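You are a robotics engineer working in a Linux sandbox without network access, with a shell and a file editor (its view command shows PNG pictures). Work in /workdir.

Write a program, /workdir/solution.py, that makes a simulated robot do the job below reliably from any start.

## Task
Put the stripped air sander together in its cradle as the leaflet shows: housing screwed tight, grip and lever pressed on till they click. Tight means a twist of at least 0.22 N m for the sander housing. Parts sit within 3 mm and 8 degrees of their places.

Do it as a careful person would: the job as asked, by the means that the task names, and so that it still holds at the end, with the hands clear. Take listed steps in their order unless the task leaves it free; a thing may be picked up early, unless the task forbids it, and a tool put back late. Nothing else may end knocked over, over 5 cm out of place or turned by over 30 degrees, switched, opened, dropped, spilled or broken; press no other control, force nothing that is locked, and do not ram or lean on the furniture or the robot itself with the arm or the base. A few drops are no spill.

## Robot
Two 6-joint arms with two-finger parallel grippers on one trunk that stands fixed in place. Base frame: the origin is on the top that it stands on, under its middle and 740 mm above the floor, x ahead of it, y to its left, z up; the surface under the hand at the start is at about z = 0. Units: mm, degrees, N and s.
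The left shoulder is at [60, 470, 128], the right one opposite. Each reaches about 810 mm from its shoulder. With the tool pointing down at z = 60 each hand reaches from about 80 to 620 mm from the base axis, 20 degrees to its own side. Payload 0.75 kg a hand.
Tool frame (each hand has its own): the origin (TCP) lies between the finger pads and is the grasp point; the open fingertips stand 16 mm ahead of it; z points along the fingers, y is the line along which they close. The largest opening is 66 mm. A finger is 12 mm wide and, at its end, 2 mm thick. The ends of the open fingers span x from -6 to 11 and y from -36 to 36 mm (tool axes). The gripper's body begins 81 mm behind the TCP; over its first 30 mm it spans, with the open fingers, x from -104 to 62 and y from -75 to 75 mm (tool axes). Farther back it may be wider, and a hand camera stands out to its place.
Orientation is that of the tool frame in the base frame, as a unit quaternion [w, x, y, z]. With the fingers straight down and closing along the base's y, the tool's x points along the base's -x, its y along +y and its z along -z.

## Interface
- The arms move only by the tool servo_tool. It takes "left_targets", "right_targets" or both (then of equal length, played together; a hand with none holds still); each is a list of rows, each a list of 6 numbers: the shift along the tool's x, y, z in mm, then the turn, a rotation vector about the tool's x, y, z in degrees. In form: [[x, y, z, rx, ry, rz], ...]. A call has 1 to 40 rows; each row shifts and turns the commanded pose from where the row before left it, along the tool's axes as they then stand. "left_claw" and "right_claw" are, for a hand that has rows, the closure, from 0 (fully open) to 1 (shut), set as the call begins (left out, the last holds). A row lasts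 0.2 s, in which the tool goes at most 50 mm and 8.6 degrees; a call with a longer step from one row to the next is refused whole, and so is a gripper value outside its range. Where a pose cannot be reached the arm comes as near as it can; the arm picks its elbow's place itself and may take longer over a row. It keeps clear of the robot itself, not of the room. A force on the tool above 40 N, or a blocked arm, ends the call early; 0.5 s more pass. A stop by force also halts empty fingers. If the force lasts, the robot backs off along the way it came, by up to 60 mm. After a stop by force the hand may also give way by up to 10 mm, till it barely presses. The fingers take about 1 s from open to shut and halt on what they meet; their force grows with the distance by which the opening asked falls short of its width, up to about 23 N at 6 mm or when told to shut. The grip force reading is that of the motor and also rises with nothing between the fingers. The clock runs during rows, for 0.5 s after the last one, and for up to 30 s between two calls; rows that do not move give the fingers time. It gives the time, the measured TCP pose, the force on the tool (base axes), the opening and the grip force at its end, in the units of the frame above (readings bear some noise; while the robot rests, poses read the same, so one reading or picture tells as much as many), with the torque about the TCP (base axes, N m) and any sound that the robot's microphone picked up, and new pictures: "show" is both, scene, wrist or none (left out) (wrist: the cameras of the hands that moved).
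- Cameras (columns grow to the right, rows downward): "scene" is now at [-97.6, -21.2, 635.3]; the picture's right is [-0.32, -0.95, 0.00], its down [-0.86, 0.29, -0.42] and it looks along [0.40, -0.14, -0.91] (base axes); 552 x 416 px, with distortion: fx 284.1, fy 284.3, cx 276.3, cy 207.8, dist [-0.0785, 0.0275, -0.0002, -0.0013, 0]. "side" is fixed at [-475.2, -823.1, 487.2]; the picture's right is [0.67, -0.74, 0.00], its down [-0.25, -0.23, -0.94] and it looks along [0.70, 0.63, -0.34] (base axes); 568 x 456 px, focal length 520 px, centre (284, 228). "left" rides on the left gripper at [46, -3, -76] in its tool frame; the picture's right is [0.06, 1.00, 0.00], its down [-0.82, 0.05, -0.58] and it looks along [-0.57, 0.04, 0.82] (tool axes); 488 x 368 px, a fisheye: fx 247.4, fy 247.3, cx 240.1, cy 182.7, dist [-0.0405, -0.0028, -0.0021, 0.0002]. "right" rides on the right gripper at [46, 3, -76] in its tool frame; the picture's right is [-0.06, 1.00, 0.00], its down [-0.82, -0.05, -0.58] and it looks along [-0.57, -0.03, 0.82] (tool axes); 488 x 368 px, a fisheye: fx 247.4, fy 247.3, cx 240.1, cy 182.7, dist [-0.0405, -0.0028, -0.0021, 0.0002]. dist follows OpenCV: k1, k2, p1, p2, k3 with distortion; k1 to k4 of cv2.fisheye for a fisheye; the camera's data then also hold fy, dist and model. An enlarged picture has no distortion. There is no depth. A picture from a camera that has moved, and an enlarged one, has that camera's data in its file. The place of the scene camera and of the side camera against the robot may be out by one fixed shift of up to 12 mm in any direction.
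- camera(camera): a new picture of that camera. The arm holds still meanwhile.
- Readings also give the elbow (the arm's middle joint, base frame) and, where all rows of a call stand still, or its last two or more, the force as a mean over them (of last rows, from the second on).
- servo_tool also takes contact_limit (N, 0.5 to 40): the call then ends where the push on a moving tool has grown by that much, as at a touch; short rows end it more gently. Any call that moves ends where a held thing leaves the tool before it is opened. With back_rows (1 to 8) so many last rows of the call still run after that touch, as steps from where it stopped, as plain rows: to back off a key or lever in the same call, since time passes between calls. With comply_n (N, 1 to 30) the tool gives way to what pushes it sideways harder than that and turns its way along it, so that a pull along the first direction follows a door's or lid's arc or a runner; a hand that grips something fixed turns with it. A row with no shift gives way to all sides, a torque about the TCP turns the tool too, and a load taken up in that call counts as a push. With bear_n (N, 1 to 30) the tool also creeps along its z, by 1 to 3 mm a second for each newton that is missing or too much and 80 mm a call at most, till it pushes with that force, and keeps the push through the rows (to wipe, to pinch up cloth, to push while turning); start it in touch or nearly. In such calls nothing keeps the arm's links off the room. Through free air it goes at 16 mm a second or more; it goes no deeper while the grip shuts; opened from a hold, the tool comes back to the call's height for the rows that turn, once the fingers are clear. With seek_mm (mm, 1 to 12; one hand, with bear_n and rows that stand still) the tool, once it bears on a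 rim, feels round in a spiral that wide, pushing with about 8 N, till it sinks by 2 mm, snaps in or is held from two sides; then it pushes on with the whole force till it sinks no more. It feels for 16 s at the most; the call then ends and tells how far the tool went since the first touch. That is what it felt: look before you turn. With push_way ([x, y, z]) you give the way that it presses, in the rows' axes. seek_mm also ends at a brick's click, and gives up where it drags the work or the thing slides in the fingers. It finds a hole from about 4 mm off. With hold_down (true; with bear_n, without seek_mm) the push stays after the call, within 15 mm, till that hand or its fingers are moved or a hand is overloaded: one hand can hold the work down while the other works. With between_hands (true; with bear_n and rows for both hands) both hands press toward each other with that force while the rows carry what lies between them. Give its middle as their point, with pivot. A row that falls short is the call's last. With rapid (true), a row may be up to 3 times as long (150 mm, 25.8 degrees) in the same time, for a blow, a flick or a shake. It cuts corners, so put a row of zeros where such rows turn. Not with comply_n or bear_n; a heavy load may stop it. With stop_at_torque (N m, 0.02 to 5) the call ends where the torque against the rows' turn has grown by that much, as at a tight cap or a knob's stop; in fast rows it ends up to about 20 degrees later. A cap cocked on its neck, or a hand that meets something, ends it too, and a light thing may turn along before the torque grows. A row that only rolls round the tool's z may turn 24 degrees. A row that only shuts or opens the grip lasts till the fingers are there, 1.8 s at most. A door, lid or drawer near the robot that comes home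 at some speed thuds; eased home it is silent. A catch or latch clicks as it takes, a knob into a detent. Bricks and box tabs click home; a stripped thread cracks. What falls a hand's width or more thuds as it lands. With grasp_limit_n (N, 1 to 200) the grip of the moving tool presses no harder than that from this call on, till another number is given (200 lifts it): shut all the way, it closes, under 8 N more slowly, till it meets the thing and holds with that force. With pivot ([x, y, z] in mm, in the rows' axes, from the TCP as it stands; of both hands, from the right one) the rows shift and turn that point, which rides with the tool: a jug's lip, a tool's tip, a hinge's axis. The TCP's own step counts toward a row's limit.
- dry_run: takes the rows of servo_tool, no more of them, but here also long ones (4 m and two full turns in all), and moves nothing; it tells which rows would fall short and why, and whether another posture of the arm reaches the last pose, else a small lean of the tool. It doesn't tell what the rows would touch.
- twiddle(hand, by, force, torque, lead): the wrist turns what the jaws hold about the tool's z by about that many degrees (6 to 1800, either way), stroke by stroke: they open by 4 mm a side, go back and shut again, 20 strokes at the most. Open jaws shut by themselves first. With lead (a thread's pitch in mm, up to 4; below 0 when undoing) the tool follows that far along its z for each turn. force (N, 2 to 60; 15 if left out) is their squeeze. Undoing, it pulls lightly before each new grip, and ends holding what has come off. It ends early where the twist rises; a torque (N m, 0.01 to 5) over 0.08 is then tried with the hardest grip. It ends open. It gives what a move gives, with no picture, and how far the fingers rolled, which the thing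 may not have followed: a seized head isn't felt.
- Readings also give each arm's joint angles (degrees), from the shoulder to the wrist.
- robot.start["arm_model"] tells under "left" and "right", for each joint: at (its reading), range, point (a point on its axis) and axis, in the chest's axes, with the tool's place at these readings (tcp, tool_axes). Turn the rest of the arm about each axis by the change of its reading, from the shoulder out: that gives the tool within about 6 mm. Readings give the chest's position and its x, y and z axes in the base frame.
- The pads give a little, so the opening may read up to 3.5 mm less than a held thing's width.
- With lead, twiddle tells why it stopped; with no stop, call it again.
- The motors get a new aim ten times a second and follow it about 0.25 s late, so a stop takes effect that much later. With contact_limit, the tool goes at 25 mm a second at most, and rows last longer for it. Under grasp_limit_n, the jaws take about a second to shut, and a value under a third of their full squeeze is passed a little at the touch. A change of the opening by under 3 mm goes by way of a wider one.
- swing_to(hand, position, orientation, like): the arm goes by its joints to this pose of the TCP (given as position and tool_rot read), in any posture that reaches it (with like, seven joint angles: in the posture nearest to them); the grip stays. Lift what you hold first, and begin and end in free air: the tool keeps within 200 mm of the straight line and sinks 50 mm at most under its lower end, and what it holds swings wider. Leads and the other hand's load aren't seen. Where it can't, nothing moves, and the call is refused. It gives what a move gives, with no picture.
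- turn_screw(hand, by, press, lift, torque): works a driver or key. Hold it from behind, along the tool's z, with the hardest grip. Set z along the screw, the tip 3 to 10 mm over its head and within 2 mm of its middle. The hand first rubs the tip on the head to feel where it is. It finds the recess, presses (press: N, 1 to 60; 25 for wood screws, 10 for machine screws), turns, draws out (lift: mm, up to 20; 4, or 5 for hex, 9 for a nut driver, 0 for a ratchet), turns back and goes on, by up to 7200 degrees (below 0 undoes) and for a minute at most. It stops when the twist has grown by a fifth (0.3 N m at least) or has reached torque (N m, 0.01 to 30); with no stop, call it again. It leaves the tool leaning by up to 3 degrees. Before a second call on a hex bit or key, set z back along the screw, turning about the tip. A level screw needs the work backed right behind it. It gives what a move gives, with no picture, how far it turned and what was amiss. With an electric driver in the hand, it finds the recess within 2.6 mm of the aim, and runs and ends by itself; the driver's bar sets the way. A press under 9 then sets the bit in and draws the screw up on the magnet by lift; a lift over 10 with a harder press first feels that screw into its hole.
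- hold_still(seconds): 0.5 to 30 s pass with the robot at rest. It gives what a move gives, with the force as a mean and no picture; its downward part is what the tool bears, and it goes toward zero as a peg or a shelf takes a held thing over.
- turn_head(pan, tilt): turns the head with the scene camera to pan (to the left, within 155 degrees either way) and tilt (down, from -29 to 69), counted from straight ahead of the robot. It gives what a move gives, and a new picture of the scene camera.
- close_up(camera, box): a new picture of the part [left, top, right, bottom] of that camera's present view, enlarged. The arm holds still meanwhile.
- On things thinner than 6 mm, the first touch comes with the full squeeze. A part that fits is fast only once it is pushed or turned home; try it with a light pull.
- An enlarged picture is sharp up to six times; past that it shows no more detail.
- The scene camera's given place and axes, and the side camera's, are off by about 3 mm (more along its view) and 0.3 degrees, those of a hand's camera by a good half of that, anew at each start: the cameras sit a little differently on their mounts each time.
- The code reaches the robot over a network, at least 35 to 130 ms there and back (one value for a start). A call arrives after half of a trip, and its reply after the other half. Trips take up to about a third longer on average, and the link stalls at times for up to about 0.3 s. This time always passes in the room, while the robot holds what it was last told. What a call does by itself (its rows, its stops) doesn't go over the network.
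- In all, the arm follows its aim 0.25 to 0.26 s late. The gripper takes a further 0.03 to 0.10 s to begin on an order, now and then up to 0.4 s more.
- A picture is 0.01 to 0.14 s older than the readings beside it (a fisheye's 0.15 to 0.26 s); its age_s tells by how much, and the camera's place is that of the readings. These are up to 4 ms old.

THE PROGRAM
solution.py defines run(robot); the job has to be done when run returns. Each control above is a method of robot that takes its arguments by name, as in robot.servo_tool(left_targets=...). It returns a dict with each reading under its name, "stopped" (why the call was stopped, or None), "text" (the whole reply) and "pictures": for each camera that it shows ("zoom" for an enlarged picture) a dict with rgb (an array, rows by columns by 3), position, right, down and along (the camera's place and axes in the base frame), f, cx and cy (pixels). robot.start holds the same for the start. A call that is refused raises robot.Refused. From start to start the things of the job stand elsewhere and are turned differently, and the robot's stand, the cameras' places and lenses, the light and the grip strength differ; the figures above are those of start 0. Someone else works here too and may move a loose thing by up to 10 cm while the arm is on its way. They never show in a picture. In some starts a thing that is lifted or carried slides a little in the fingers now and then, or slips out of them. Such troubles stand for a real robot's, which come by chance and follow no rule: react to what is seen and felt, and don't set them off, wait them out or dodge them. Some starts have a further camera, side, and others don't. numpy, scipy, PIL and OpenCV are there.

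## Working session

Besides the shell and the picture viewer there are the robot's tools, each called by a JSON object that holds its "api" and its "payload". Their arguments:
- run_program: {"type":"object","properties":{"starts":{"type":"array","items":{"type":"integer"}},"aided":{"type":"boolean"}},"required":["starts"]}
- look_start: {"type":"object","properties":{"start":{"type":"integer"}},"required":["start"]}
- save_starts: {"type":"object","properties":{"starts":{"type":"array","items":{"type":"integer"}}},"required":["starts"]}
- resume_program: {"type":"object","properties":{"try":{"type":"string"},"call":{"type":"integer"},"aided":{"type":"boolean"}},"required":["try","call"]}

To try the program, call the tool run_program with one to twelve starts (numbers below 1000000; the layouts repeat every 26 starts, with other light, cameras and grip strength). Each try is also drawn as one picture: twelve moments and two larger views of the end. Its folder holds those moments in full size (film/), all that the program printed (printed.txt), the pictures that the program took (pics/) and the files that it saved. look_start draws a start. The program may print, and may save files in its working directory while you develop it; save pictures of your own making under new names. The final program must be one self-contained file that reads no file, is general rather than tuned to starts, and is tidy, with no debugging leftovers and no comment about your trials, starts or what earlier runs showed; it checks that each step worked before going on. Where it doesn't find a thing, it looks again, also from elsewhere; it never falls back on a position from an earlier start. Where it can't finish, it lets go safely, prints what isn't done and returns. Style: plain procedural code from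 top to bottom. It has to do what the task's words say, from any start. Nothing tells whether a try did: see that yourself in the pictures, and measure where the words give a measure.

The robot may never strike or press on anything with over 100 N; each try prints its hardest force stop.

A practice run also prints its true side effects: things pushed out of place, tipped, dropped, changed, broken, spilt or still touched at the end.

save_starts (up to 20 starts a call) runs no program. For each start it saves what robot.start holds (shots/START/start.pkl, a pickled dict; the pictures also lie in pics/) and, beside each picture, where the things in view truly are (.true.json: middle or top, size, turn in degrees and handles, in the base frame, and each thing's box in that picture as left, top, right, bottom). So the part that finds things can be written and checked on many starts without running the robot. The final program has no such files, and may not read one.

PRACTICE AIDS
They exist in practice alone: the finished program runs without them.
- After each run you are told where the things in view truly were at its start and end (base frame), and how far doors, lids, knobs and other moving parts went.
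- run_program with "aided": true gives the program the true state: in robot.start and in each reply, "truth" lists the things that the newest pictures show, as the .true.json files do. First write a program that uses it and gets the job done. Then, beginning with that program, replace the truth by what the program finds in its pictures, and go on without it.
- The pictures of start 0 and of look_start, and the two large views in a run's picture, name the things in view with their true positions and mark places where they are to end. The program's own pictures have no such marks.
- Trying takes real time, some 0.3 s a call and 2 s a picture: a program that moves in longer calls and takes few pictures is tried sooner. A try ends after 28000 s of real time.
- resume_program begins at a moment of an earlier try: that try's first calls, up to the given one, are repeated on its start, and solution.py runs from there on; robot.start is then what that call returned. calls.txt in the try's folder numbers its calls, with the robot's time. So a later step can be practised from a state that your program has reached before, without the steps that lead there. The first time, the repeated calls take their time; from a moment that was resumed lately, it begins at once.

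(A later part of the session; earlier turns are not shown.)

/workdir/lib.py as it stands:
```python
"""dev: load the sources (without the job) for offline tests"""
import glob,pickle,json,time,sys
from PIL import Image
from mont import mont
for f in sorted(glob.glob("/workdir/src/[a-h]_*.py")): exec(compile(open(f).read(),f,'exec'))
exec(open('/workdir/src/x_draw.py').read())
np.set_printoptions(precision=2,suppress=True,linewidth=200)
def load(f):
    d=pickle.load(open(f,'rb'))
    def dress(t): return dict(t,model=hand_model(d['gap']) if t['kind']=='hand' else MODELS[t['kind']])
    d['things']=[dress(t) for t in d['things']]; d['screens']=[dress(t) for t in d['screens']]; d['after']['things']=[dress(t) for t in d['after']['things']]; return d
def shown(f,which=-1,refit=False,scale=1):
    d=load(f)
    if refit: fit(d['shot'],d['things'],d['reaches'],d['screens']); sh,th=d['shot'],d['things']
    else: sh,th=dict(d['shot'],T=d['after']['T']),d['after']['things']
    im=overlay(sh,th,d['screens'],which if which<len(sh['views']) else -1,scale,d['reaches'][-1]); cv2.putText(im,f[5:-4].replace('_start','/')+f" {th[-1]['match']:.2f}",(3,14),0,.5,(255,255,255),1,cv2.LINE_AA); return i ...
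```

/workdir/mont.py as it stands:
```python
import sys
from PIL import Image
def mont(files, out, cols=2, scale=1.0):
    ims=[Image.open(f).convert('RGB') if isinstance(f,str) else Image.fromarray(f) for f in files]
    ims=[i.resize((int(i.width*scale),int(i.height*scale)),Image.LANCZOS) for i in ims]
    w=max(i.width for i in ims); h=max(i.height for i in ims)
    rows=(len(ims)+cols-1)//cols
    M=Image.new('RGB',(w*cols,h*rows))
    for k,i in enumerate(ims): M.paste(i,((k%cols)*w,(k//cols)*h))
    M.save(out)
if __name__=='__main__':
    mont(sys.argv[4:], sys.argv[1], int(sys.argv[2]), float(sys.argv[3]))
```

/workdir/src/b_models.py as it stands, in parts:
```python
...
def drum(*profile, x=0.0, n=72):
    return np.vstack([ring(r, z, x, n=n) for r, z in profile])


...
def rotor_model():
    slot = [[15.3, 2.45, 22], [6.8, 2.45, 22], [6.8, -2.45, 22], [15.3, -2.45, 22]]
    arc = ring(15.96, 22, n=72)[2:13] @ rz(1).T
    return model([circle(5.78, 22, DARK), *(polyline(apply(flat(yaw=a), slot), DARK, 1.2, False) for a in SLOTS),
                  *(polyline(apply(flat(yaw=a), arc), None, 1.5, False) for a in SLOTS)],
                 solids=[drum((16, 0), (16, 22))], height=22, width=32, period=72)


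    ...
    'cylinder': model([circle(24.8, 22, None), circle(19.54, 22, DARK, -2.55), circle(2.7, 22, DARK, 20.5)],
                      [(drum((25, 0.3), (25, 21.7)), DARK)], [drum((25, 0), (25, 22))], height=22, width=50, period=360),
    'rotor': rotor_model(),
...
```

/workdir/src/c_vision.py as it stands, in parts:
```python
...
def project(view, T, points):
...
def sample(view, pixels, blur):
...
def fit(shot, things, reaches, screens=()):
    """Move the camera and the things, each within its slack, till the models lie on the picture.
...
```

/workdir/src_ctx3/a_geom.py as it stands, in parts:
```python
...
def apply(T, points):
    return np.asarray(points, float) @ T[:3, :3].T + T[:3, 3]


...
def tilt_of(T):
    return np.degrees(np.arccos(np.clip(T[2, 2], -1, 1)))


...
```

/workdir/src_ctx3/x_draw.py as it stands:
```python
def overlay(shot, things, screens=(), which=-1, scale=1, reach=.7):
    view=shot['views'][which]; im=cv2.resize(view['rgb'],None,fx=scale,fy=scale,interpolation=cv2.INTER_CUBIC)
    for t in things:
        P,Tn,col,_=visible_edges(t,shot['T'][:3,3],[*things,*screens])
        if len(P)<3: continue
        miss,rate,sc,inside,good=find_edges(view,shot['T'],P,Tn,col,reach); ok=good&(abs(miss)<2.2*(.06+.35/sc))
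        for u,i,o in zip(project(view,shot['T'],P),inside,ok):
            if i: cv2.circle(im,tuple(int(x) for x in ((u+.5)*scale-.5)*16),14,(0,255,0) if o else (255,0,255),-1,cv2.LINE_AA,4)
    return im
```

```bash
cd /workdir && python3 - <<'EOF'
s=open('src/b_models.py').read()
s=s.replace("solids=[drum((16, 0), (16, 22))]","solids=[drum((16, 0), (16, 20))]").replace("[drum((25, 0), (25, 22))], height=22","[drum((25, 0), (25, 20))], height=22")
open('src/b_models.py','w').write(s)
EOF
cat > t23.py <<'EOF'
from lib import *
def redness(shot,T,P): return float(np.median(sample(shot['views'][-1],project(shot['views'][-1],shot['T'],apply(T,[P])),1)[...,3]))
for s in (0,1,3,5):
  out=[]
  for f in sorted(glob.glob(f'runs/025_start{s}/f*_vane.pkl')):
    d=load(f); p=d['things'][0]; T0=p['T']
    if d['gap']<6: continue
    if 10<d['gap']<20: p['slack'][3:5]=5
    fit(d['shot'],d['things'],d['reaches'],d['screens']); 
    out.append(f"{f[-12:-9]} g{d['gap']:.0f} m{p['match']:.2f} r{redness(d['shot'],p['T'],[[x,0,20.5] for x in (-3,-1.5,0,1.5,3)]):.0f}/{redness(d['shot'],p['T'],[[x,y,6] for x in (-3,3) for y in(-10,10)]):.0f} t{tilt_of(p['T']):.0f}")
  print(s,' | '.join(out))
EOF
python3 t23.py
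```

```text
0 042 g66 m0.97 r36/2 t0 | 043 g16 m0.92 r43/5 t3 | 047 g8 m0.91 r43/0 t1 | 049 g65 m0.23 r0/2 t0 | 050 g65 m0.99 r36/2 t0 | 051 g15 m0.90 r45/1 t3 | 055 g8 m0.87 r53/0 t1 | 057 g66 m0.23 r0/2 t0 | 058 g66 m0.20 r0/1 t0 | 059 g66 m1.00 r36/2 t0 | 060 g16 m0.97 r44/1 t2 | 064 g8 m0.93 r46/0 t2 | 066 g66 m0.23 r0/2 t0 | 067 g66 m0.20 r2/1 t0 | 068 g66 m0.13 r5/2 t0 | 069 g66 m1.00 r36/2 t0 | 070 g15 m0.97 r45/5 t1 | 074 g8 m0.97 r49/0 t0 | 076 g66 m0.24 r0/2 t0 | 077 g66 m0.19 r3/1 t0 | 078 g66 m0.12 r3/2 t0 | 079 g66 m0.33 r4/1 t0 | 080 g66 m1.00 r42/2 t0 | 081 g15 m0.93 r50/3 t5
1 068 g66 m0.89 r27/0 t0 | 069 g15 m0.95 r35/0 t2 | 073 g8 m0.94 r37/0 t1 | 075 g65 m0.08 r0/0 t0 | 076 g65 m0.91 r29/0 t0 | 077 g15 m0.86 r46/0 t1 | 081 g8 m1.00 r44/0 t1 | 083 g66 m0.03 r1/0 t0 | 084 g66 m0.05 r0/0 t0 | 085 g66 m0.87 r20/0 t0 | 086 g15 m0.79 r47/1 t0 | 090 g8 m0.79 r38/0 t1 | 092 g65 m0.07 r0/0 t0 | 093 g65 m0.05 r0/0 t0 | 094 g65 m0.05 r0/0 t0 | 095 g65 m0.73 r29/0 t0 | 096 g15 m0.99 r41/0 t1 | 100 g8 m0.79 r37/0 t1 | 102 g65 m0.04 r0/0 t0 | 103 g65 m0.05 r0/0 t0 | 104 g65 m0.05 r0/0 t0 | 105 g65 m0.05 r0/0 t0 | 106 g65 m0.91 r20/0 t0 | 107 g15 m0.86 r36/0 t2 | 128 g8 m0.00 r0/0 t0
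3 042 g66 m0.99 r38/3 t0 | 043 g15 m0.70 r51/6 t3 | 047 g8 m0.89 r44/0 t0 | 049 g65 m0.32 r0/2 t0 | 050 g65 m1.00 r40/2 t0 | 051 g15 m0.72 r51/5 t1 | 055 g8 m0.86 r54/0 t1 | 057 g66 m0.32 r0/2 t0 | 058 g66 m0.36 r8/2 t0 | 059 g66 m1.00 r40/4 t0 | 060 g16 m0.98 r50/5 t2 | 064 g8 m0.97 r48/0 t1 | 066 g65 m0.33 r0/2 t0 | 067 g65 m0.35 r0/2 t0 | 068 g65 m0.21 r5/3 t0 | 069 g65 m0.99 r41/3 t0 | 070 g15 m0.97 r50/4 t1 | 074 g8 m0.83 r48/0 t0 | 076 g66 m0.33 r0/2 t0 | 077 g66 m0.43 r8/2 t0 | 078 g66 m0.44 r3/2 t0 | 079 g66 m0.63 r4/2 t0 | 080 g16 m0.34 r10/5 t0
5 046 g66 m1.00 r36/1 t0 | 047 g16 m0.93 r39/1 t2 | 051 g8 m0.93 r38/0 t1 | 053 g66 m0.14 r0/1 t0 | 054 g66 m1.00 r37/0 t0 | 055 g15 m0.92 r44/1 t1 | 059 g8 m0.86 r50/0 t1 | 061 g65 m0.14 r0/1 t0 | 062 g65 m0.16 r0/0 t0 | 063 g65 m1.00 r35/1 t0 | 064 g15 m0.75 r41/1 t1 | 068 g8 m0.89 r40/0 t1 | 070 g65 m0.09 r0/0 t0 | 071 g65 m0.16 r0/0 t0 | 072 g65 m0.08 r0/0 t0 | 073 g65 m1.00 r31/0 t0 | 074 g15 m0.91 r39/1 t1 | 078 g8 m1.00 r43/0 t1 | 080 g66 m0.05 r0/0 t0 | 081 g66 m0.14 r0/0 t0 | 082 g66 m0.03 r0/0 t0 | 083 g66 m0.05 r-0/0 t0 | 084 g66 m0.74 r37/0 t0 | 085 g15 m0.94 r41/0 t2 | 089 g8 m0.91 r38/0 t1
```

```bash
cd /workdir && ls && wc -l src/*.py && cat src/a_geom.py src/b_models.py
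```

```text
ba.py
body.py
build.py
devlib.py
dims.py
lib.py
mont.py
p.sh
pics
plot.py
runs
sh.py
shots
solution.py
src
src_ctx2
src_ctx3
start0
t1.py
t10.py
t11.py
t12.py
t13.py
t14.py
t15.py
t16.py
t17.py
t18.py
t19.py
t2.py
t20.py
t21.py
t22.py
t23.py
t3.py
t4.py
t5.py
t6.py
t7.py
t8.py
t9.py
tmp
  122 src/a_geom.py
  160 src/b_models.py
  196 src/c_vision.py
  189 src/d_arm.py
   84 src/e_look.py
   49 src/f_survey.py
  223 src/g_parts.py
   99 src/h_job.py
   20 src/t_cal.py
   15 src/t_dry.py
   16 src/t_ik.py
   10 src/t_pin.py
   15 src/t_sur.py
   66 src/x_dev.py
    9 src/x_draw.py
 1273 total
"""Assemble the air sander.

Every thing has a small model of its edges.  The head camera finds the things roughly; the hand
cameras measure them, and the part in the fingers, right before each grasp and each insertion.
Lengths are in mm, angles in degrees, poses are 4 x 4 matrices in the base frame.
"""
import itertools

import cv2
import numpy as np
from scipy.optimize import least_squares
from scipy.spatial import ConvexHull
from scipy.spatial.transform import Rotation


# ---------------------------------------------------------------- poses and arm geometry

SIDE = {'left': -1, 'right': 1}
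UP = np.array([0.0, 0.0, 1.0])
TIP = np.array([3.7, 0.0, 15.2])        # middle between the fingertips' ends, in the tool frame
inv = np.linalg.inv
norm = np.linalg.norm


def turn(vector):
    return cv2.Rodrigues(np.radians(np.asarray(vector, float)))[0]


def turn_vector(R):
    return Rotation.from_matrix(R[:3, :3]).as_rotvec(degrees=True)


def ry(angle):
    return turn([0, angle, 0])


def rz(angle):
    return turn([0, 0, angle])


def frame(R=np.eye(3), p=(0, 0, 0)):
    T = np.eye(4)
    T[:3, :3], T[:3, 3] = R, p
    return T


def flat(x=0.0, y=0.0, z=0.0, yaw=0.0):
    return frame(rz(yaw), (x, y, z))


def apply(T, points):
    return np.asarray(points, float) @ T[:3, :3].T + T[:3, 3]


def moved(T, step):
    """T shifted by step[:3] and turned about its own origin by step[3:], both in base axes."""
    return frame(turn(step[3:]) @ T[:3, :3], T[:3, 3] + step[:3])


def raised(T, dz):
    return frame(T[:3, :3], T[:3, 3] + dz * UP)


def between(A, B):
    """The step that takes pose A to pose B."""
    return np.r_[B[:3, 3] - A[:3, 3], turn_vector(B[:3, :3] @ A[:3, :3].T)]


def wrap(angle, period=360.0):
    return (angle + period / 2) % period - period / 2


def yaw_of(T):
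    return np.degrees(np.arctan2(T[1, 0], T[0, 0]))


def tilt_of(T):
    return np.degrees(np.arccos(np.clip(T[2, 2], -1, 1)))


def tool_at(tip, yaw, lean=0.0):
    """Tool pose with the fingertips at tip, facing yaw, the fingers leaning forward from straight down."""
    R = rz(yaw) @ ry(180 - lean)
    return frame(R, np.asarray(tip, float) - R @ TIP)


def shoulder(hand):
    return np.array([60.0, -470.0 * SIDE[hand], 128.0])


def bearing_from(hand, point):
    d = np.asarray(point)[:2] - shoulder(hand)[:2]
    return np.degrees(np.arctan2(d[1], d[0]))


def forward(hand, q):
    s = SIDE[hand]
    R = rz(s * q[0]) @ ry(q[1])
    p = shoulder(hand) + R @ [60, 0, 300]
    R = R @ ry(q[2])
    p = p + R @ [0, 0, 300]
    R = R @ rz(s * q[3]) @ ry(q[4]) @ rz(s * q[5])
    return frame(R, p + R @ [0, 0, 199.8])


def inverse(hand, T):
    """Joint angles for a tool pose, with the elbow up; beyond reach, those of the stretched arm."""
    s, upper = SIDE[hand], np.hypot(60, 300)
    wrist = T[:3, 3] - 199.8 * T[:3, 2] - shoulder(hand)
    bend = np.arccos(np.clip((wrist @ wrist - upper ** 2 - 300 ** 2) / (600 * upper), -1, 1))
    rise = np.arctan2(norm(wrist[:2]), wrist[2]) - np.arctan2(300 * np.sin(bend), upper + 300 * np.cos(bend))
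    base, lift, elbow = np.degrees([np.arctan2(wrist[1], wrist[0]), rise - np.arctan2(60, 300),
                                    bend + np.arctan2(60, 300)])
    a, b, c = Rotation.from_matrix((rz(base) @ ry(lift + elbow)).T @ T[:3, :3]).as_euler('ZYZ', degrees=True)
    return np.array([s * base, lift, elbow, s * a, b, s * c])


def jacobian(pose_of, q):
    T = pose_of(q)
    return np.stack([between(T, pose_of(q + 0.01 * d)) / 0.01 for d in np.eye(6)], 1)


# ---------------------------------------------------------------- models of the things
# An edge is (points, tangents, colour): it runs counter-clockwise round a patch that has more of
# that colour than its surroundings (None: any contrast).  A contour is the outline of a convex
# shape, which depends on the eye.  Solids hide what lies behind them.

WOOD = (0.9, 0.0, -0.6, 0)               # weights of red, green, blue and redness
YELLOW = (0.2, 0.5, -0.8, 0)
RED = (0.6, -0.7, -0.3, 0)
RUST = (0, 0, 0, 1)
BRIGHT = (0.45, 0.45, 0.45, 0)
DARK = (-0.45, -0.45, -0.45, 0)
GREY = (0.9, -0.8, 0.0, 0)
SILVER = (0.1, 0.3, 0.7, 0)
SLOTS = (36, 108, 180, 252, 324)


def minus(colour):
    return tuple(-c for c in colour)


def ring(r, z, x=0.0, y=0.0, n=48):
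    a = np.linspace(0, 2 * np.pi, n, endpoint=False)
    return np.stack([x + r * np.cos(a), y + r * np.sin(a), np.full(n, float(z))], 1)


def corners(x0, x1, y0, y1, z):
    return np.array([[x0, y0, z], [x1, y0, z], [x1, y1, z], [x0, y1, z]], float)


def block(x0, x1, y0, y1, z0, z1):
    return np.vstack([corners(x0, x1, y0, y1, z0), corners(x0, x1, y0, y1, z1)])


def drum(*profile, x=0.0, n=72):
    return np.vstack([ring(r, z, x, n=n) for r, z in profile])


def circle(r, z, colour, x=0.0, y=0.0):
    points = ring(r, z, x, y, int(np.clip(4 * r, 16, 110)))
    along = np.roll(points, -1, 0) - np.roll(points, 1, 0)
    return points, along / norm(along, axis=1)[:, None], colour


def polyline(points, colour, pitch, closed=True):
    points = np.array(points, float)
    if closed:
        points = np.vstack([points, points[:1]])
    steps = np.diff(points, axis=0)
    ends = np.r_[0, np.cumsum(norm(steps, axis=1))]
    count = max(2, round(ends[-1] / pitch))
    at = (np.arange(count) + 0.5) * ends[-1] / count
    k = np.searchsorted(ends, at) - 1
    along = steps[k] / norm(steps[k], axis=1)[:, None]
    return points[k] + along * (at - ends[k])[:, None], along, colour


def model(edges=(), contours=(), solids=(), **facts):
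    """Facts: height of the top over the model's origin, width for the fingers, period of its symmetry."""
    points = np.vstack([part[0] for part in (*edges, *contours)])
    middle = (points.min(0) + points.max(0)) / 2
    return dict(edges=list(edges), contours=list(contours), middle=middle, radius=norm(points - middle, axis=1).max(), **facts,
                solids=[np.unique(ConvexHull(s).equations.round(5), axis=0) for s in solids])


def board(length, width, top, solids=()):
    a, b = length / 2, width / 2
    return model([polyline(corners(-a, a, -b, b, top), WOOD, 4)], solids=solids)


def foot_model():
    tab = corners(-88, -45.4, -10, 10, 29)
    return model([circle(61.6, 9.6, YELLOW), circle(3.78, 93.8, BRIGHT), circle(0.8, 85.7, BRIGHT, 20.7),
                  circle(25.8, 46.8, None), polyline(tab, None, 3, False)],
                 solids=[drum((52, 12), (52, 24), (38, 36), (26, 46.5)), block(-88, -46, -10, 10, 16, 29),
                         drum((5, 47), (5, 92), n=16), drum((2, 47), (2, 82), x=20.5, n=12)])


def plate_model(middle):
    disc = drum((25, 0.3), (25, 8.7))
    return model([circle(24.75, 9, None), middle, circle(2.9, 9, DARK, 20.5)], [(disc, None)], [disc],
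                 height=9, width=50, period=360)


def rotor_model():
    slot = [[15.3, 2.45, 22], [6.8, 2.45, 22], [6.8, -2.45, 22], [15.3, -2.45, 22]]
    arc = ring(15.96, 22, n=72)[2:13] @ rz(1).T
    return model([circle(5.78, 22, DARK), *(polyline(apply(flat(yaw=a), slot), DARK, 1.2, False) for a in SLOTS),
                  *(polyline(apply(flat(yaw=a), arc), None, 1.5, False) for a in SLOTS)],
                 solids=[drum((16, 0), (16, 20))], height=22, width=32, period=72)


def vane_model():
    shape = np.vstack([block(-4.25, 4.25, -1.2, 1.2, 0.4, 20.6), block(-3.85, 3.85, -1.6, 1.6, 0.4, 20.6),
                       block(-3.85, 3.85, -1.2, 1.2, 0, 21)])
    ends = [polyline([[x, -1.2, 20.8], [x, 1.2, 20.8]], None, 0.6, False) for x in (-4.05, 4.05)]
    return model(ends, [(shape, RUST)], [shape], height=21, width=3.2, period=180)


def housing_model():
    shell = drum((29.85, 0.5), (29.85, 63.5))
    nut = np.array([[x, y, 30.3 + z] for x in (75, 85.8) for y, z, _ in ring(8.95, 0, n=6)])
    return model([circle(29.12, 64, None), circle(12.96, 64, DARK), polyline(corners(51.9, 60.3, -8.2, 8.2, 44.1), DARK, 1.2)],
                 [(shell, GREY), (nut, YELLOW)], [shell, block(28, 76, -14, 14, 18, 44)], height=64, width=60, period=360)


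def grip_model():
    dome = drum((28.97, 6), *((28.97 * t, 14 + 5 * (1 - t * t) ** 0.52) for t in (1, 0.95, 0.85, 0.7, 0.5, 0.25)))
    return model([circle(28.97, 14, None)], [(dome, DARK)], [dome], height=19, width=58, period=0)


def lever_model():
    half = np.array([[42.9, 11.85, 24.8], [35.7, 11.85, 24.8], [9.2, 11.85, 47.2], [-3, 18.25, 47.2],
                     *ring(8.4, 47.2, -35.3, 9.85, 16)[4:9]])
    outline = np.vstack([half, half[::-1] * [1, -1, 1]])
    paddle = outline[2:-2]
    return model([polyline(outline, SILVER, 2)], solids=[np.vstack([paddle, paddle - 2 * UP])],
                 height=47, width=24, period=360)


def finger_outline(gap, side):
    """Corners of one finger: along its far inner edge, its end and its near outer edge."""
    far, near = TIP + [-5, gap / 2 - 0.15, 0], TIP + [5, gap / 2 - 0.15, 0]
    outer = near + [0, 1.55, 0]
    return np.array([far + [-10.6, 2.95, -30], far, near, outer, outer + [5.6, 14.7, -30]]) * [1, side, 1]


def hand_model(gap):
    edges, solids = [], []
    for side in (1, -1):
        edges.append(polyline(finger_outline(gap, side)[::side], None, 1.0, False))
        wedge = np.vstack([corners(-1.3, 8.7, -0.15, 1.4, 15.2), corners(-26, 22, 6.5, 36, -55)])
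        solids.append((wedge + [0, gap / 2, 0]) * [1, side, 1])
    return model(edges, solids=solids)


MODELS = {
    'tray': board(240, 160, 11.4),
    'holder': board(160, 40, 16.2, [block(-80, 80, -20, 20, 0, 16.2)]),
    'rest': board(130, 120, 11.2),
    'cradle': board(190, 160, 11.4, [block(-90, -70, -27.6, 27.6, 0, 32)]),
    'foot': foot_model(),
    'bearing': model([circle(11.75, 8, RED), circle(7.85, 8, minus(RED)), circle(5.85, 8, DARK)],
                     solids=[drum((14, 0), (14, 8))], height=8, width=28, period=0),
    'lower plate': plate_model(circle(6.2, 9, DARK)),
    'upper plate': plate_model(circle(14.9, 9, None)),
    'cylinder': model([circle(24.8, 22, None), circle(19.54, 22, DARK, -2.55), circle(2.7, 22, DARK, 20.5)],
                      [(drum((25, 0.3), (25, 21.7)), DARK)], [drum((25, 0), (25, 20))], height=22, width=50, period=360),
    'rotor': rotor_model(),
    'vane': vane_model(),
    'housing': housing_model(),
    'grip': grip_model(),
    'lever': lever_model(),
}


def body(kind, T, slack=(0, 0, 0, 0, 0, 0)):
    """A thing at pose T; slack is how far a fit may expect it to be off (mm and degrees, base axes)."""
    return {'kind': kind, 'model': MODELS[kind], 'T': T, 'slack': np.array(slack, float)}
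```

```bash
cd /workdir && cat src/c_vision.py src/d_arm.py
```

```text
# ---------------------------------------------------------------- measuring in pictures
# A shot is a set of views (a picture and close-ups of it) that share one camera pose T.

def camera_pose(view):
    u, _, v = np.linalg.svd(np.stack([view['right'], view['down'], view['along']], 1))
    return frame(u @ v, view['position'])


def project(view, T, points):
    x, y, z = np.moveaxis((points - T[:3, 3]) @ T[:3, :3], -1, 0)
    z = np.maximum(z, 1e-3)
    u, v = x / z, y / z
    r2 = u * u + v * v + 1e-12
    if view.get('model') == 'fisheye':
        angle = np.arctan(np.sqrt(r2))
        scale = angle * np.polyval([*view['dist'][::-1], 1], angle ** 2) / np.sqrt(r2)
        u, v = u * scale, v * scale
    elif view.get('model'):
        k1, k2, p1, p2, k3 = view['dist']
        scale = np.polyval([k3, k2, k1, 1], np.minimum(r2, 2.0))
        u, v = u * scale + 2 * p1 * u * v + p2 * (r2 + 2 * u * u), v * scale + p1 * (r2 + 2 * v * v) + 2 * p2 * u * v
    return np.stack([view['cx'] + view['f'] * u, view['cy'] + view.get('fy', view['f']) * v], -1) - 0.5


def in_picture(view, pixels, margin=3):
    height, width = view['rgb'].shape[:2]
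    inside = ((pixels > margin) & (pixels < [width - 1 - margin, height - 1 - margin])).all(-1)
    if view.get('model') == 'fisheye':
        inside &= norm(pixels - [view['cx'], view['cy']], axis=-1) < 0.93 * view['f'] - margin
    return inside


def sample(view, pixels, blur):
    blur = round(2 * blur) / 2
    if ('blurred', blur) not in view:
        red, green, blue = cv2.split(cv2.GaussianBlur(view['rgb'].astype(np.float32), (0, 0), blur))
        view['blurred', blur] = cv2.merge([red, green, blue, 300 * np.maximum((red - green) / (red + green + 20) - 0.12, 0)])
    return cv2.remap(view['blurred', blur], pixels.astype(np.float32), None, cv2.INTER_CUBIC,
                     borderMode=cv2.BORDER_REPLICATE)


def contour(shape, eye, colour):
    rays = shape - eye
    ahead = rays.mean(0) / norm(rays.mean(0))
    right = np.cross(ahead, [0.31, 0.95, 0.01])
    seen = np.stack([rays @ right, rays @ np.cross(right, ahead)], 1) / (rays @ ahead)[:, None]
    loop = shape[ConvexHull(seen).vertices]
    return polyline(loop, colour, max(0.6, np.ptp(shape, axis=0).max() / 35))


def hidden(points, eye, thing, margin):
    """Which points the thing's solids, grown by margin, hide from the eye."""
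    back = inv(thing['T'])
    points, eye = apply(back, points), apply(back, eye)
    result = np.zeros(len(points), bool)
    for planes in thing['model']['solids']:
        out_at_eye = planes[:, :3] @ eye + planes[:, 3] - margin
        rate = (points - eye) @ planes[:, :3].T
        cross = -out_at_eye / np.where(abs(rate) < 1e-9, 1e-9, rate)
        result |= np.where(rate < 0, cross, 0).max(1) < np.where(rate >= 0, cross, 1).min(1).clip(max=1)
    return result


def visible_edges(thing, eye, others):
    """Points, tangents, colours and edge numbers of what the eye can see of a thing, in the base frame."""
    local_eye = apply(inv(thing['T']), eye)
    edges = thing['model']['edges'] + [contour(s, local_eye, c) for s, c in thing['model']['contours']]
    points = apply(thing['T'], np.vstack([e[0] for e in edges]))
    tangents = np.vstack([e[1] for e in edges]) @ thing['T'][:3, :3].T
    numbers = np.repeat(np.arange(len(edges)), [len(e[0]) for e in edges])
    colours = np.array([e[2] or (0, 0, 0, 0) for e in edges], float)[numbers]
    seen = ~hidden(points, eye, thing, -0.6)
    for other in others:
        if other is not thing:
            seen &= ~hidden(points, eye, other, 1.0 if other['kind'] == 'hand' else -0.3)
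    return points[seen], tangents[seen], colours[seen], numbers[seen]


def find_edges(view, T, points, tangents, colours, reach):
    """Look across each model edge, about reach mm each way, for the edge in the picture.

    Gives the distance to it (mm), how that changes as the point moves, the picture's scale there
    (pixels per mm), whether the point is in the picture, and whether an edge was found.
    """
    at = project(view, T, points)
    slope = np.stack([(project(view, T, points + 0.01 * d) - at) / 0.01 for d in np.eye(3)], 2)
    along = np.einsum('nij,nj->ni', slope, tangents)
    along /= norm(along, axis=1)[:, None] + 1e-9
    across = np.stack([-along[:, 1], along[:, 0]], 1)
    rate = np.einsum('ni,nij->nj', across, slope)
    scale = norm(rate, axis=1) + 1e-9
    inside = in_picture(view, at)
    if not inside.any():
        return np.zeros(len(at)), rate, scale, inside, inside
    span = float(np.clip(reach * np.median(scale[inside]), 2.0, 40))
    offsets = np.arange(-np.ceil(span) - 1.5, np.ceil(span) + 1.6, 0.5)
    line = at[:, None] + offsets[None, :, None] * across[:, None]
    profile = sum(sample(view, line + k * along[:, None], max(1.0, span / 10)) for k in (-1.5, 0, 1.5)) / 3
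    change, offsets = profile[:, :-2] - profile[:, 2:], offsets[1:-1]
    strength = np.where(colours.any(1)[:, None], np.einsum('nsc,nc->ns', change, colours), 0.8 * norm(change, axis=2))
    a, b, c = strength[:, :-2], strength[:, 1:-1], strength[:, 2:]
    peaks = (b >= a) & (b > c) & (b > 2.5 / max(1.0, span / 10))
    merit = peaks * np.sqrt(np.maximum(b, 0)) * np.exp(-0.5 * (offsets[1:-1] / (0.8 * span)) ** 2)
    best = (np.arange(len(at)), merit.argmax(1))
    offset = offsets[1:-1][best[1]] + 0.25 * (a[best] - c[best]) / np.minimum(a[best] - 2 * b[best] + c[best], -1e-6)
    return offset / scale, rate / scale[:, None], scale, inside, inside & peaks[best]


def fit(shot, things, reaches, screens=()):
    """Move the camera and the things, each within its slack, till the models lie on the picture.

    Screens only hide things.  Sets each thing's 'match', the share of its visible edges that were
    found in place, and 'matches', the same edge by edge.
    """
    movers = [shot, *things]
    priors = [m['T'] for m in movers]
    slack = np.concatenate([m['slack'] for m in movers])
    for reach in reaches:
        eye = shot['T'][:3, 3]
        rows, misses, noises = [], [], []
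        for k, thing in enumerate(things, 1):
            points, tangents, colours, numbers = visible_edges(thing, eye, [*things, *screens])
            thing['match'], thing['seen'], thing['matches'] = 0.0, 0, np.zeros(20)
            if len(points) < 3:
                continue
            found = [find_edges(view, shot['T'], points, tangents, colours, reach) for view in shot['views']]
            sharpest = np.argmax([f[2] * f[3] for f in found], 0), np.arange(len(points))
            miss, rate, scale, inside, good = (np.stack(column)[sharpest] for column in zip(*found))
            noise = 0.06 + 0.35 / scale
            J = np.zeros((len(points), len(slack)))
            J[:, :6] = -np.c_[rate, np.radians(np.cross(points - eye, rate))]
            J[:, 6 * k:6 * k + 6] = np.c_[rate, np.radians(np.cross(points - thing['T'][:3, 3], rate))]
            rows.append(J[good])
            misses.append(miss[good])
            noises.append(noise[good])
            thing['seen'] = int(inside.sum())
            there = good & (abs(miss) < 2.2 * noise)
            thing['match'] = float(there.sum() / max(thing['seen'], 20))
            thing['matches'] = np.bincount(numbers, there, 20) / np.bincount(numbers, inside, 20).clip(5)
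        if not rows:
            return
        J, miss, noise = np.vstack(rows) * slack, np.concatenate(misses), np.concatenate(noises)
        so_far = np.concatenate([between(p, m['T']) for p, m in zip(priors, movers)]) / np.maximum(slack, 1e-3)
        step = np.zeros(len(slack))
        for width in np.geomspace(1.0, 0.25, 8):
            spread = np.maximum(width * reach, 1.5 * noise)
            weight = (1 + ((miss - J @ step) / spread) ** 2) ** -2 / (2 * spread) ** 2
            step = np.linalg.solve((J.T * weight) @ J + np.eye(len(slack)), (J.T * weight) @ miss - so_far * (slack > 0))
        for mover, part in zip(movers, (step * slack).reshape(-1, 6)):
            mover['T'] = moved(mover['T'], part)


def edge_field(patch, colour):
    """How a patch's edges run, as complex numbers; without a colour, at twice the angle, so either contrast counts."""
    down, right = np.gradient(patch @ np.float32(colour) if colour else patch, axis=(0, 1))
    slope = -right - 1j * down
    if colour:
        return slope / (abs(slope) + 3)
    strength = np.sqrt((abs(slope) ** 2).sum(2)) + 1e-6
    return (slope ** 2).sum(2) / (strength * (strength + 4))


def scan(view, T, kinds, middle, half, step, yaws=(0,), z=0.0):
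    """Match level models against a picture over a square of the table; gives (score, pose), best first."""
    groups = {}
    for kind in kinds:
        for points, tangents, colour in MODELS[kind]['edges']:
            for (x, y, height), (dx, dy, dz) in zip(points, tangents):
                if abs(dz) < 1e-3:
                    groups.setdefault((round(height, 1), colour), []).append((x + 1j * y, dy - 1j * dx))
    groups = {key: np.array(group).T for key, group in groups.items()}
    size, count = int(max(abs(g[0]).max() for g in groups.values()) / step) + 2, int(half / step)
    axis = np.arange(-count - size, count + size + 1) * step
    x, y = np.meshgrid(middle[0] + axis, middle[1] + axis)
    scores = np.zeros((len(yaws), 2 * count + 1, 2 * count + 1), np.float32)
    for (height, colour), (points, normals) in groups.items():
        pixels = project(view, T, np.dstack([x, y, np.full(x.shape, z + height)]))
        inside = in_picture(view, pixels)
        pitch = np.median(norm(np.diff(pixels, axis=1), axis=2)[inside[:, 1:]]) if inside[:, 1:].any() else 1
        field = inside * edge_field(cv2.GaussianBlur(sample(view, pixels, np.clip(0.4 * pitch, 0.5, 8)), (0, 0), 0.8), colour)
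        field = np.dstack([field.real, field.imag]).astype(np.float32)
        for score, spin in zip(scores, np.exp(1j * np.radians(yaws))):
            at, ways = np.round(points * spin / step) + size * (1 + 1j), (normals * spin) ** (1 if colour else 2)
            kernel = np.zeros((2 * size + 1, 2 * size + 1, 2), np.float32)
            np.add.at(kernel, (at.imag.astype(int), at.real.astype(int)), np.c_[ways.real, ways.imag])
            score += cv2.matchTemplate(field, kernel, cv2.TM_CCORR)
    best, which = scores.max(0) / sum(g.shape[1] for g in groups.values()), scores.argmax(0)
    results = []
    for _ in range(5):
        row, column = np.unravel_index(best.argmax(), best.shape)
        if best[row, column] > 0:
            results.append((float(best[row, column]), flat(x[0, column + size], y[row + size, 0], z, yaws[which[row, column]])))
        cv2.circle(best, (int(column), int(row)), max(2, size // 2), 0, -1)
    return results


# ---------------------------------------------------------------- moving an arm
# An arm is a dict: 'q' are its joint readings, 'told' is the pose it was last told to hold.  Its
# joints sag and stick, so the two differ by an amount that depends on the way the arm came.

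FINGERTIPS = frame(p=TIP)
APPROACH = np.array([[-7, 10, 24], [-7, 10, 24], [-3, 4, 21], [0, 0, 18], [0, 0, 12], [0, 0, 6], [0, 0, 2], [0, 0, 0]])


class Stuck(Exception):
    """A step cannot be done."""


def new_arm(robot, hand):
    arm = {'robot': robot, 'hand': hand, 'errors': np.zeros(14), 'fix': np.zeros(6), 'lag': 0.0,
           'lens': robot.start['pictures'][hand]}
    note(arm, robot.start)
    arm['mount'] = inv(forward(hand, arm['q'])) @ camera_pose(arm['lens'])
    return arm


def note(arm, reply):
    """Take over the readings of a reply; the tool's position refines the coarser joint angles."""
    hand = arm['hand']
    q = np.delete(np.array(reply[hand + '_joint angles'], float), 2)
    J = jacobian(lambda a: forward(hand, a), q)[:3]
    miss = reply[hand + '_position'] - forward(hand, q)[:3, 3]
    arm['q'] = q + J.T @ np.linalg.solve(J @ J.T + 9 * np.eye(3), miss)
    arm['gap'] = reply[hand + '_finger_gap']
    return reply


def levers(q):
    """How far the wrist is out from the shoulder and from the elbow, level."""
    fore = 300 * np.sin(np.radians(q[1] + q[2]))
    return (ry(q[1]) @ [60, 0, 300])[0] + fore, fore


def joint_errors(errors, q):
    return errors[:6] + np.r_[0, errors[6:8] * np.array(levers(q)) / 400, 0, 0, 0]


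def model_pose(hand, errors, q):
    return forward(hand, q + joint_errors(errors, q)) @ frame(turn(errors[11:14]), errors[8:11])


def tool_pose(arm, q=None):
    """Where the tool truly is: the calibrated model with the correction from the last look."""
    return moved(model_pose(arm['hand'], arm['errors'], arm['q'] if q is None else q), arm['fix'])


def joints_for(arm, T):
    errors = arm['errors']
    q = inverse(arm['hand'], moved(T, -arm['fix']) @ inv(frame(turn(errors[11:14]), errors[8:11])))
    return q - joint_errors(errors, q - errors[:6])


def command_for(arm, q, way=0):
    """The pose to command for joints that are to move up (1) or down (-1) to q, or to rest there (0)."""
    out, fore = levers(q)
    sag = np.array([0, 0.0026 * out, 0.0016 * fore, 0, 0.1, 0])
    stick = np.array([0.3, 0.1 + 0.0013 * out, 0.42, 0.2, 0.15, 0.4])
    return forward(arm['hand'], q - sag + way * stick)


def as_read(arm, step, point=FINGERTIPS):
    """A true step of a point of the tool, as a step of the tool in the arm's own reckoning."""
    goal = moved(tool_pose(arm) @ point, np.asarray(step, float)) @ inv(point)
    return between(*(forward(arm['hand'], joints_for(arm, T)) for T in (tool_pose(arm), goal)))


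def send(arm, commands, opening=None, **options):
    """Play commanded poses, one a row where they are close enough; the fingers go to the opening meanwhile."""
    hand, rows = arm['hand'], []
    if opening is not None:
        options[hand + '_claw'] = float(np.clip(1 - opening / 66.4, 0, 1))
    for command in commands:
        start, whole = arm['told'], between(arm['told'], command)
        parts = int(max(norm(whole[:3]) / 48, norm(whole[3:]) / 8.4)) + 1
        for k in range(1, parts + 1):
            step = inv(arm['told']) @ moved(start, whole * k / parts)
            row = np.r_[step[:3, 3].round(1), turn_vector(step).round(2)]
            arm['told'] = arm['told'] @ frame(turn(row[3:]), row[:3])
            rows.append(row.tolist())
    for first in range(0, len(rows), 40):
        reply = note(arm, arm['robot'].servo_tool(**{hand + '_targets': rows[first:first + 40]}, **options))
        if reply['stopped']:
            arm['told'] = command_for(arm, arm['q'])
            break
    return reply


def swing(arm, T):
    """Go to a pose through free air; this also makes the arm's command known exactly."""
    q = joints_for(arm, T)
    told = command_for(arm, q)
    x, y, z, w = Rotation.from_matrix(told[:3, :3]).as_quat()
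    note(arm, arm['robot'].swing_to(hand=arm['hand'], position=told[:3, 3].tolist(), orientation=[w, x, y, z],
                                    like=np.insert(q, 2, 0).tolist()))
    arm['told'] = told


def move(arm, *poses, pace=30, **options):
    """Take the fingertips along straight lines, at most about pace mm a row, easing in and out."""
    stops = [tool_pose(arm), *poses]
    angles = [arm['q']] + [joints_for(arm, T) for T in poses]
    tips = np.array([apply(T, TIP) for T in stops])
    lengths = np.maximum(norm(np.diff(tips, axis=0), axis=1), 4.5 * abs(np.diff(angles, axis=0)).max(1))
    ends = np.r_[0, np.cumsum(lengths + 1e-6)]
    count = int(1.3 * ends[-1] / pace) + 2
    t = np.arange(1, count + 1) / count
    commands, last = [], arm['q']
    for at in ends[-1] * (0.4 * t + 0.6 * t * t * (3 - 2 * t)):
        k = min(np.searchsorted(ends, at), len(poses))
        share = (at - ends[k - 1]) / (ends[k] - ends[k - 1])
        R = tool_pose(arm, angles[k - 1] + share * (angles[k] - angles[k - 1]))[:3, :3]
        q = joints_for(arm, frame(R, tips[k - 1] + share * (tips[k] - tips[k - 1]) - R @ TIP))
        commands.append(command_for(arm, q, np.clip((q - last) / 0.05, -1, 1)))
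        last = q
    return send(arm, commands + commands[-1:], **options)


def shift(arm, offsets, **options):
    """Play shifts from the present command, one a row, without any turn."""
    axes = np.array([as_read(arm, 10 * d)[:3] / 10 for d in np.eye(6)[:3]])
    return send(arm, [moved(arm['told'], np.r_[offset @ axes, 0, 0, 0]) for offset in np.array(offsets, float)], **options)


def slide(arm, step, pace=5.0, **options):
    count = int(norm(step) / pace) + 1
    return shift(arm, np.outer(np.r_[1:count + 1, count] / count, step), **options)


def settle(arm, goal, point=FINGERTIPS, within=0.7, within_degrees=1.0, tries=7):
    """Bring a point of the tool to hover at goal.

    Each try comes in from the same side and from above, so the joints stick alike each time, and
    a descent from there runs straight.  The tool is turned no more than it has to be.
    """
    approach = APPROACH @ rz(bearing_from(arm['hand'], goal[:3, 3])).T
    q = joints_for(arm, raised(goal, 3) @ inv(point))
    aim = command_for(arm, q, np.sign(q - joints_for(arm, moved(goal, np.r_[approach[2], 0, 0, 0]) @ inv(point))))
    for k in range(tries):
        if send(arm, [moved(aim, np.r_[offset, 0, 0, 0]) for offset in approach])['stopped']:
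            return False
        arm['lag'] += strain(arm)
        miss = between(tool_pose(arm) @ point, goal)
        level = norm(miss[3:]) < within_degrees * (1 + 0.25 * k)
        if level and norm(miss[:2]) < within * (1 + 0.1 * k) and -4 < miss[2] < 1.5:
            return True
        step = as_read(arm, np.r_[miss[:3] + UP, miss[3:] * (not level)], point) * (1 if k < 2 else 0.7)
        aim = moved(aim, np.r_[step[:3], step[3:] * (not level)])
    return False


def height(arm, point=FINGERTIPS):
    return (tool_pose(arm) @ point)[2, 3]


def strain(arm):
    """How much farther the command lies below the tool than in a free descent; 10 mm press with 3 N."""
    return forward(arm['hand'], arm['q'])[2, 3] - arm['told'][2, 3] - arm['lag']


def lower(arm, z, point=FINGERTIPS, push=5.0, stride=8.0):
    """Descend straight till a point of the tool is at height z; False if it is held up on the way."""
    while (left := height(arm, point) - z) > 0.5:
        if strain(arm) > push:
            return False
        step = min(max(left - 1.5, min(left, 1.5), 1.0), stride)
        if slide(arm, -step * UP, pace=0.8 + step / 3)['stopped']:
            return False
    return True


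def ease(arm):
    """Take the push off, without lifting."""
    slide(arm, (max(strain(arm), 0) + 2) * UP)


def wiggle(arm, radius):
    angles = np.radians(np.arange(1, 16) * 60)
    size = radius * np.minimum(1, np.minimum(np.arange(1, 16) / 3, np.arange(14, -1, -1) / 6))
    shift(arm, np.c_[size * np.cos(angles), size * np.sin(angles), 0 * size])


def set_fingers(arm, opening):
    return send(arm, [arm['told']] * int(3 + abs(opening - arm['gap']) / 16), opening)
```

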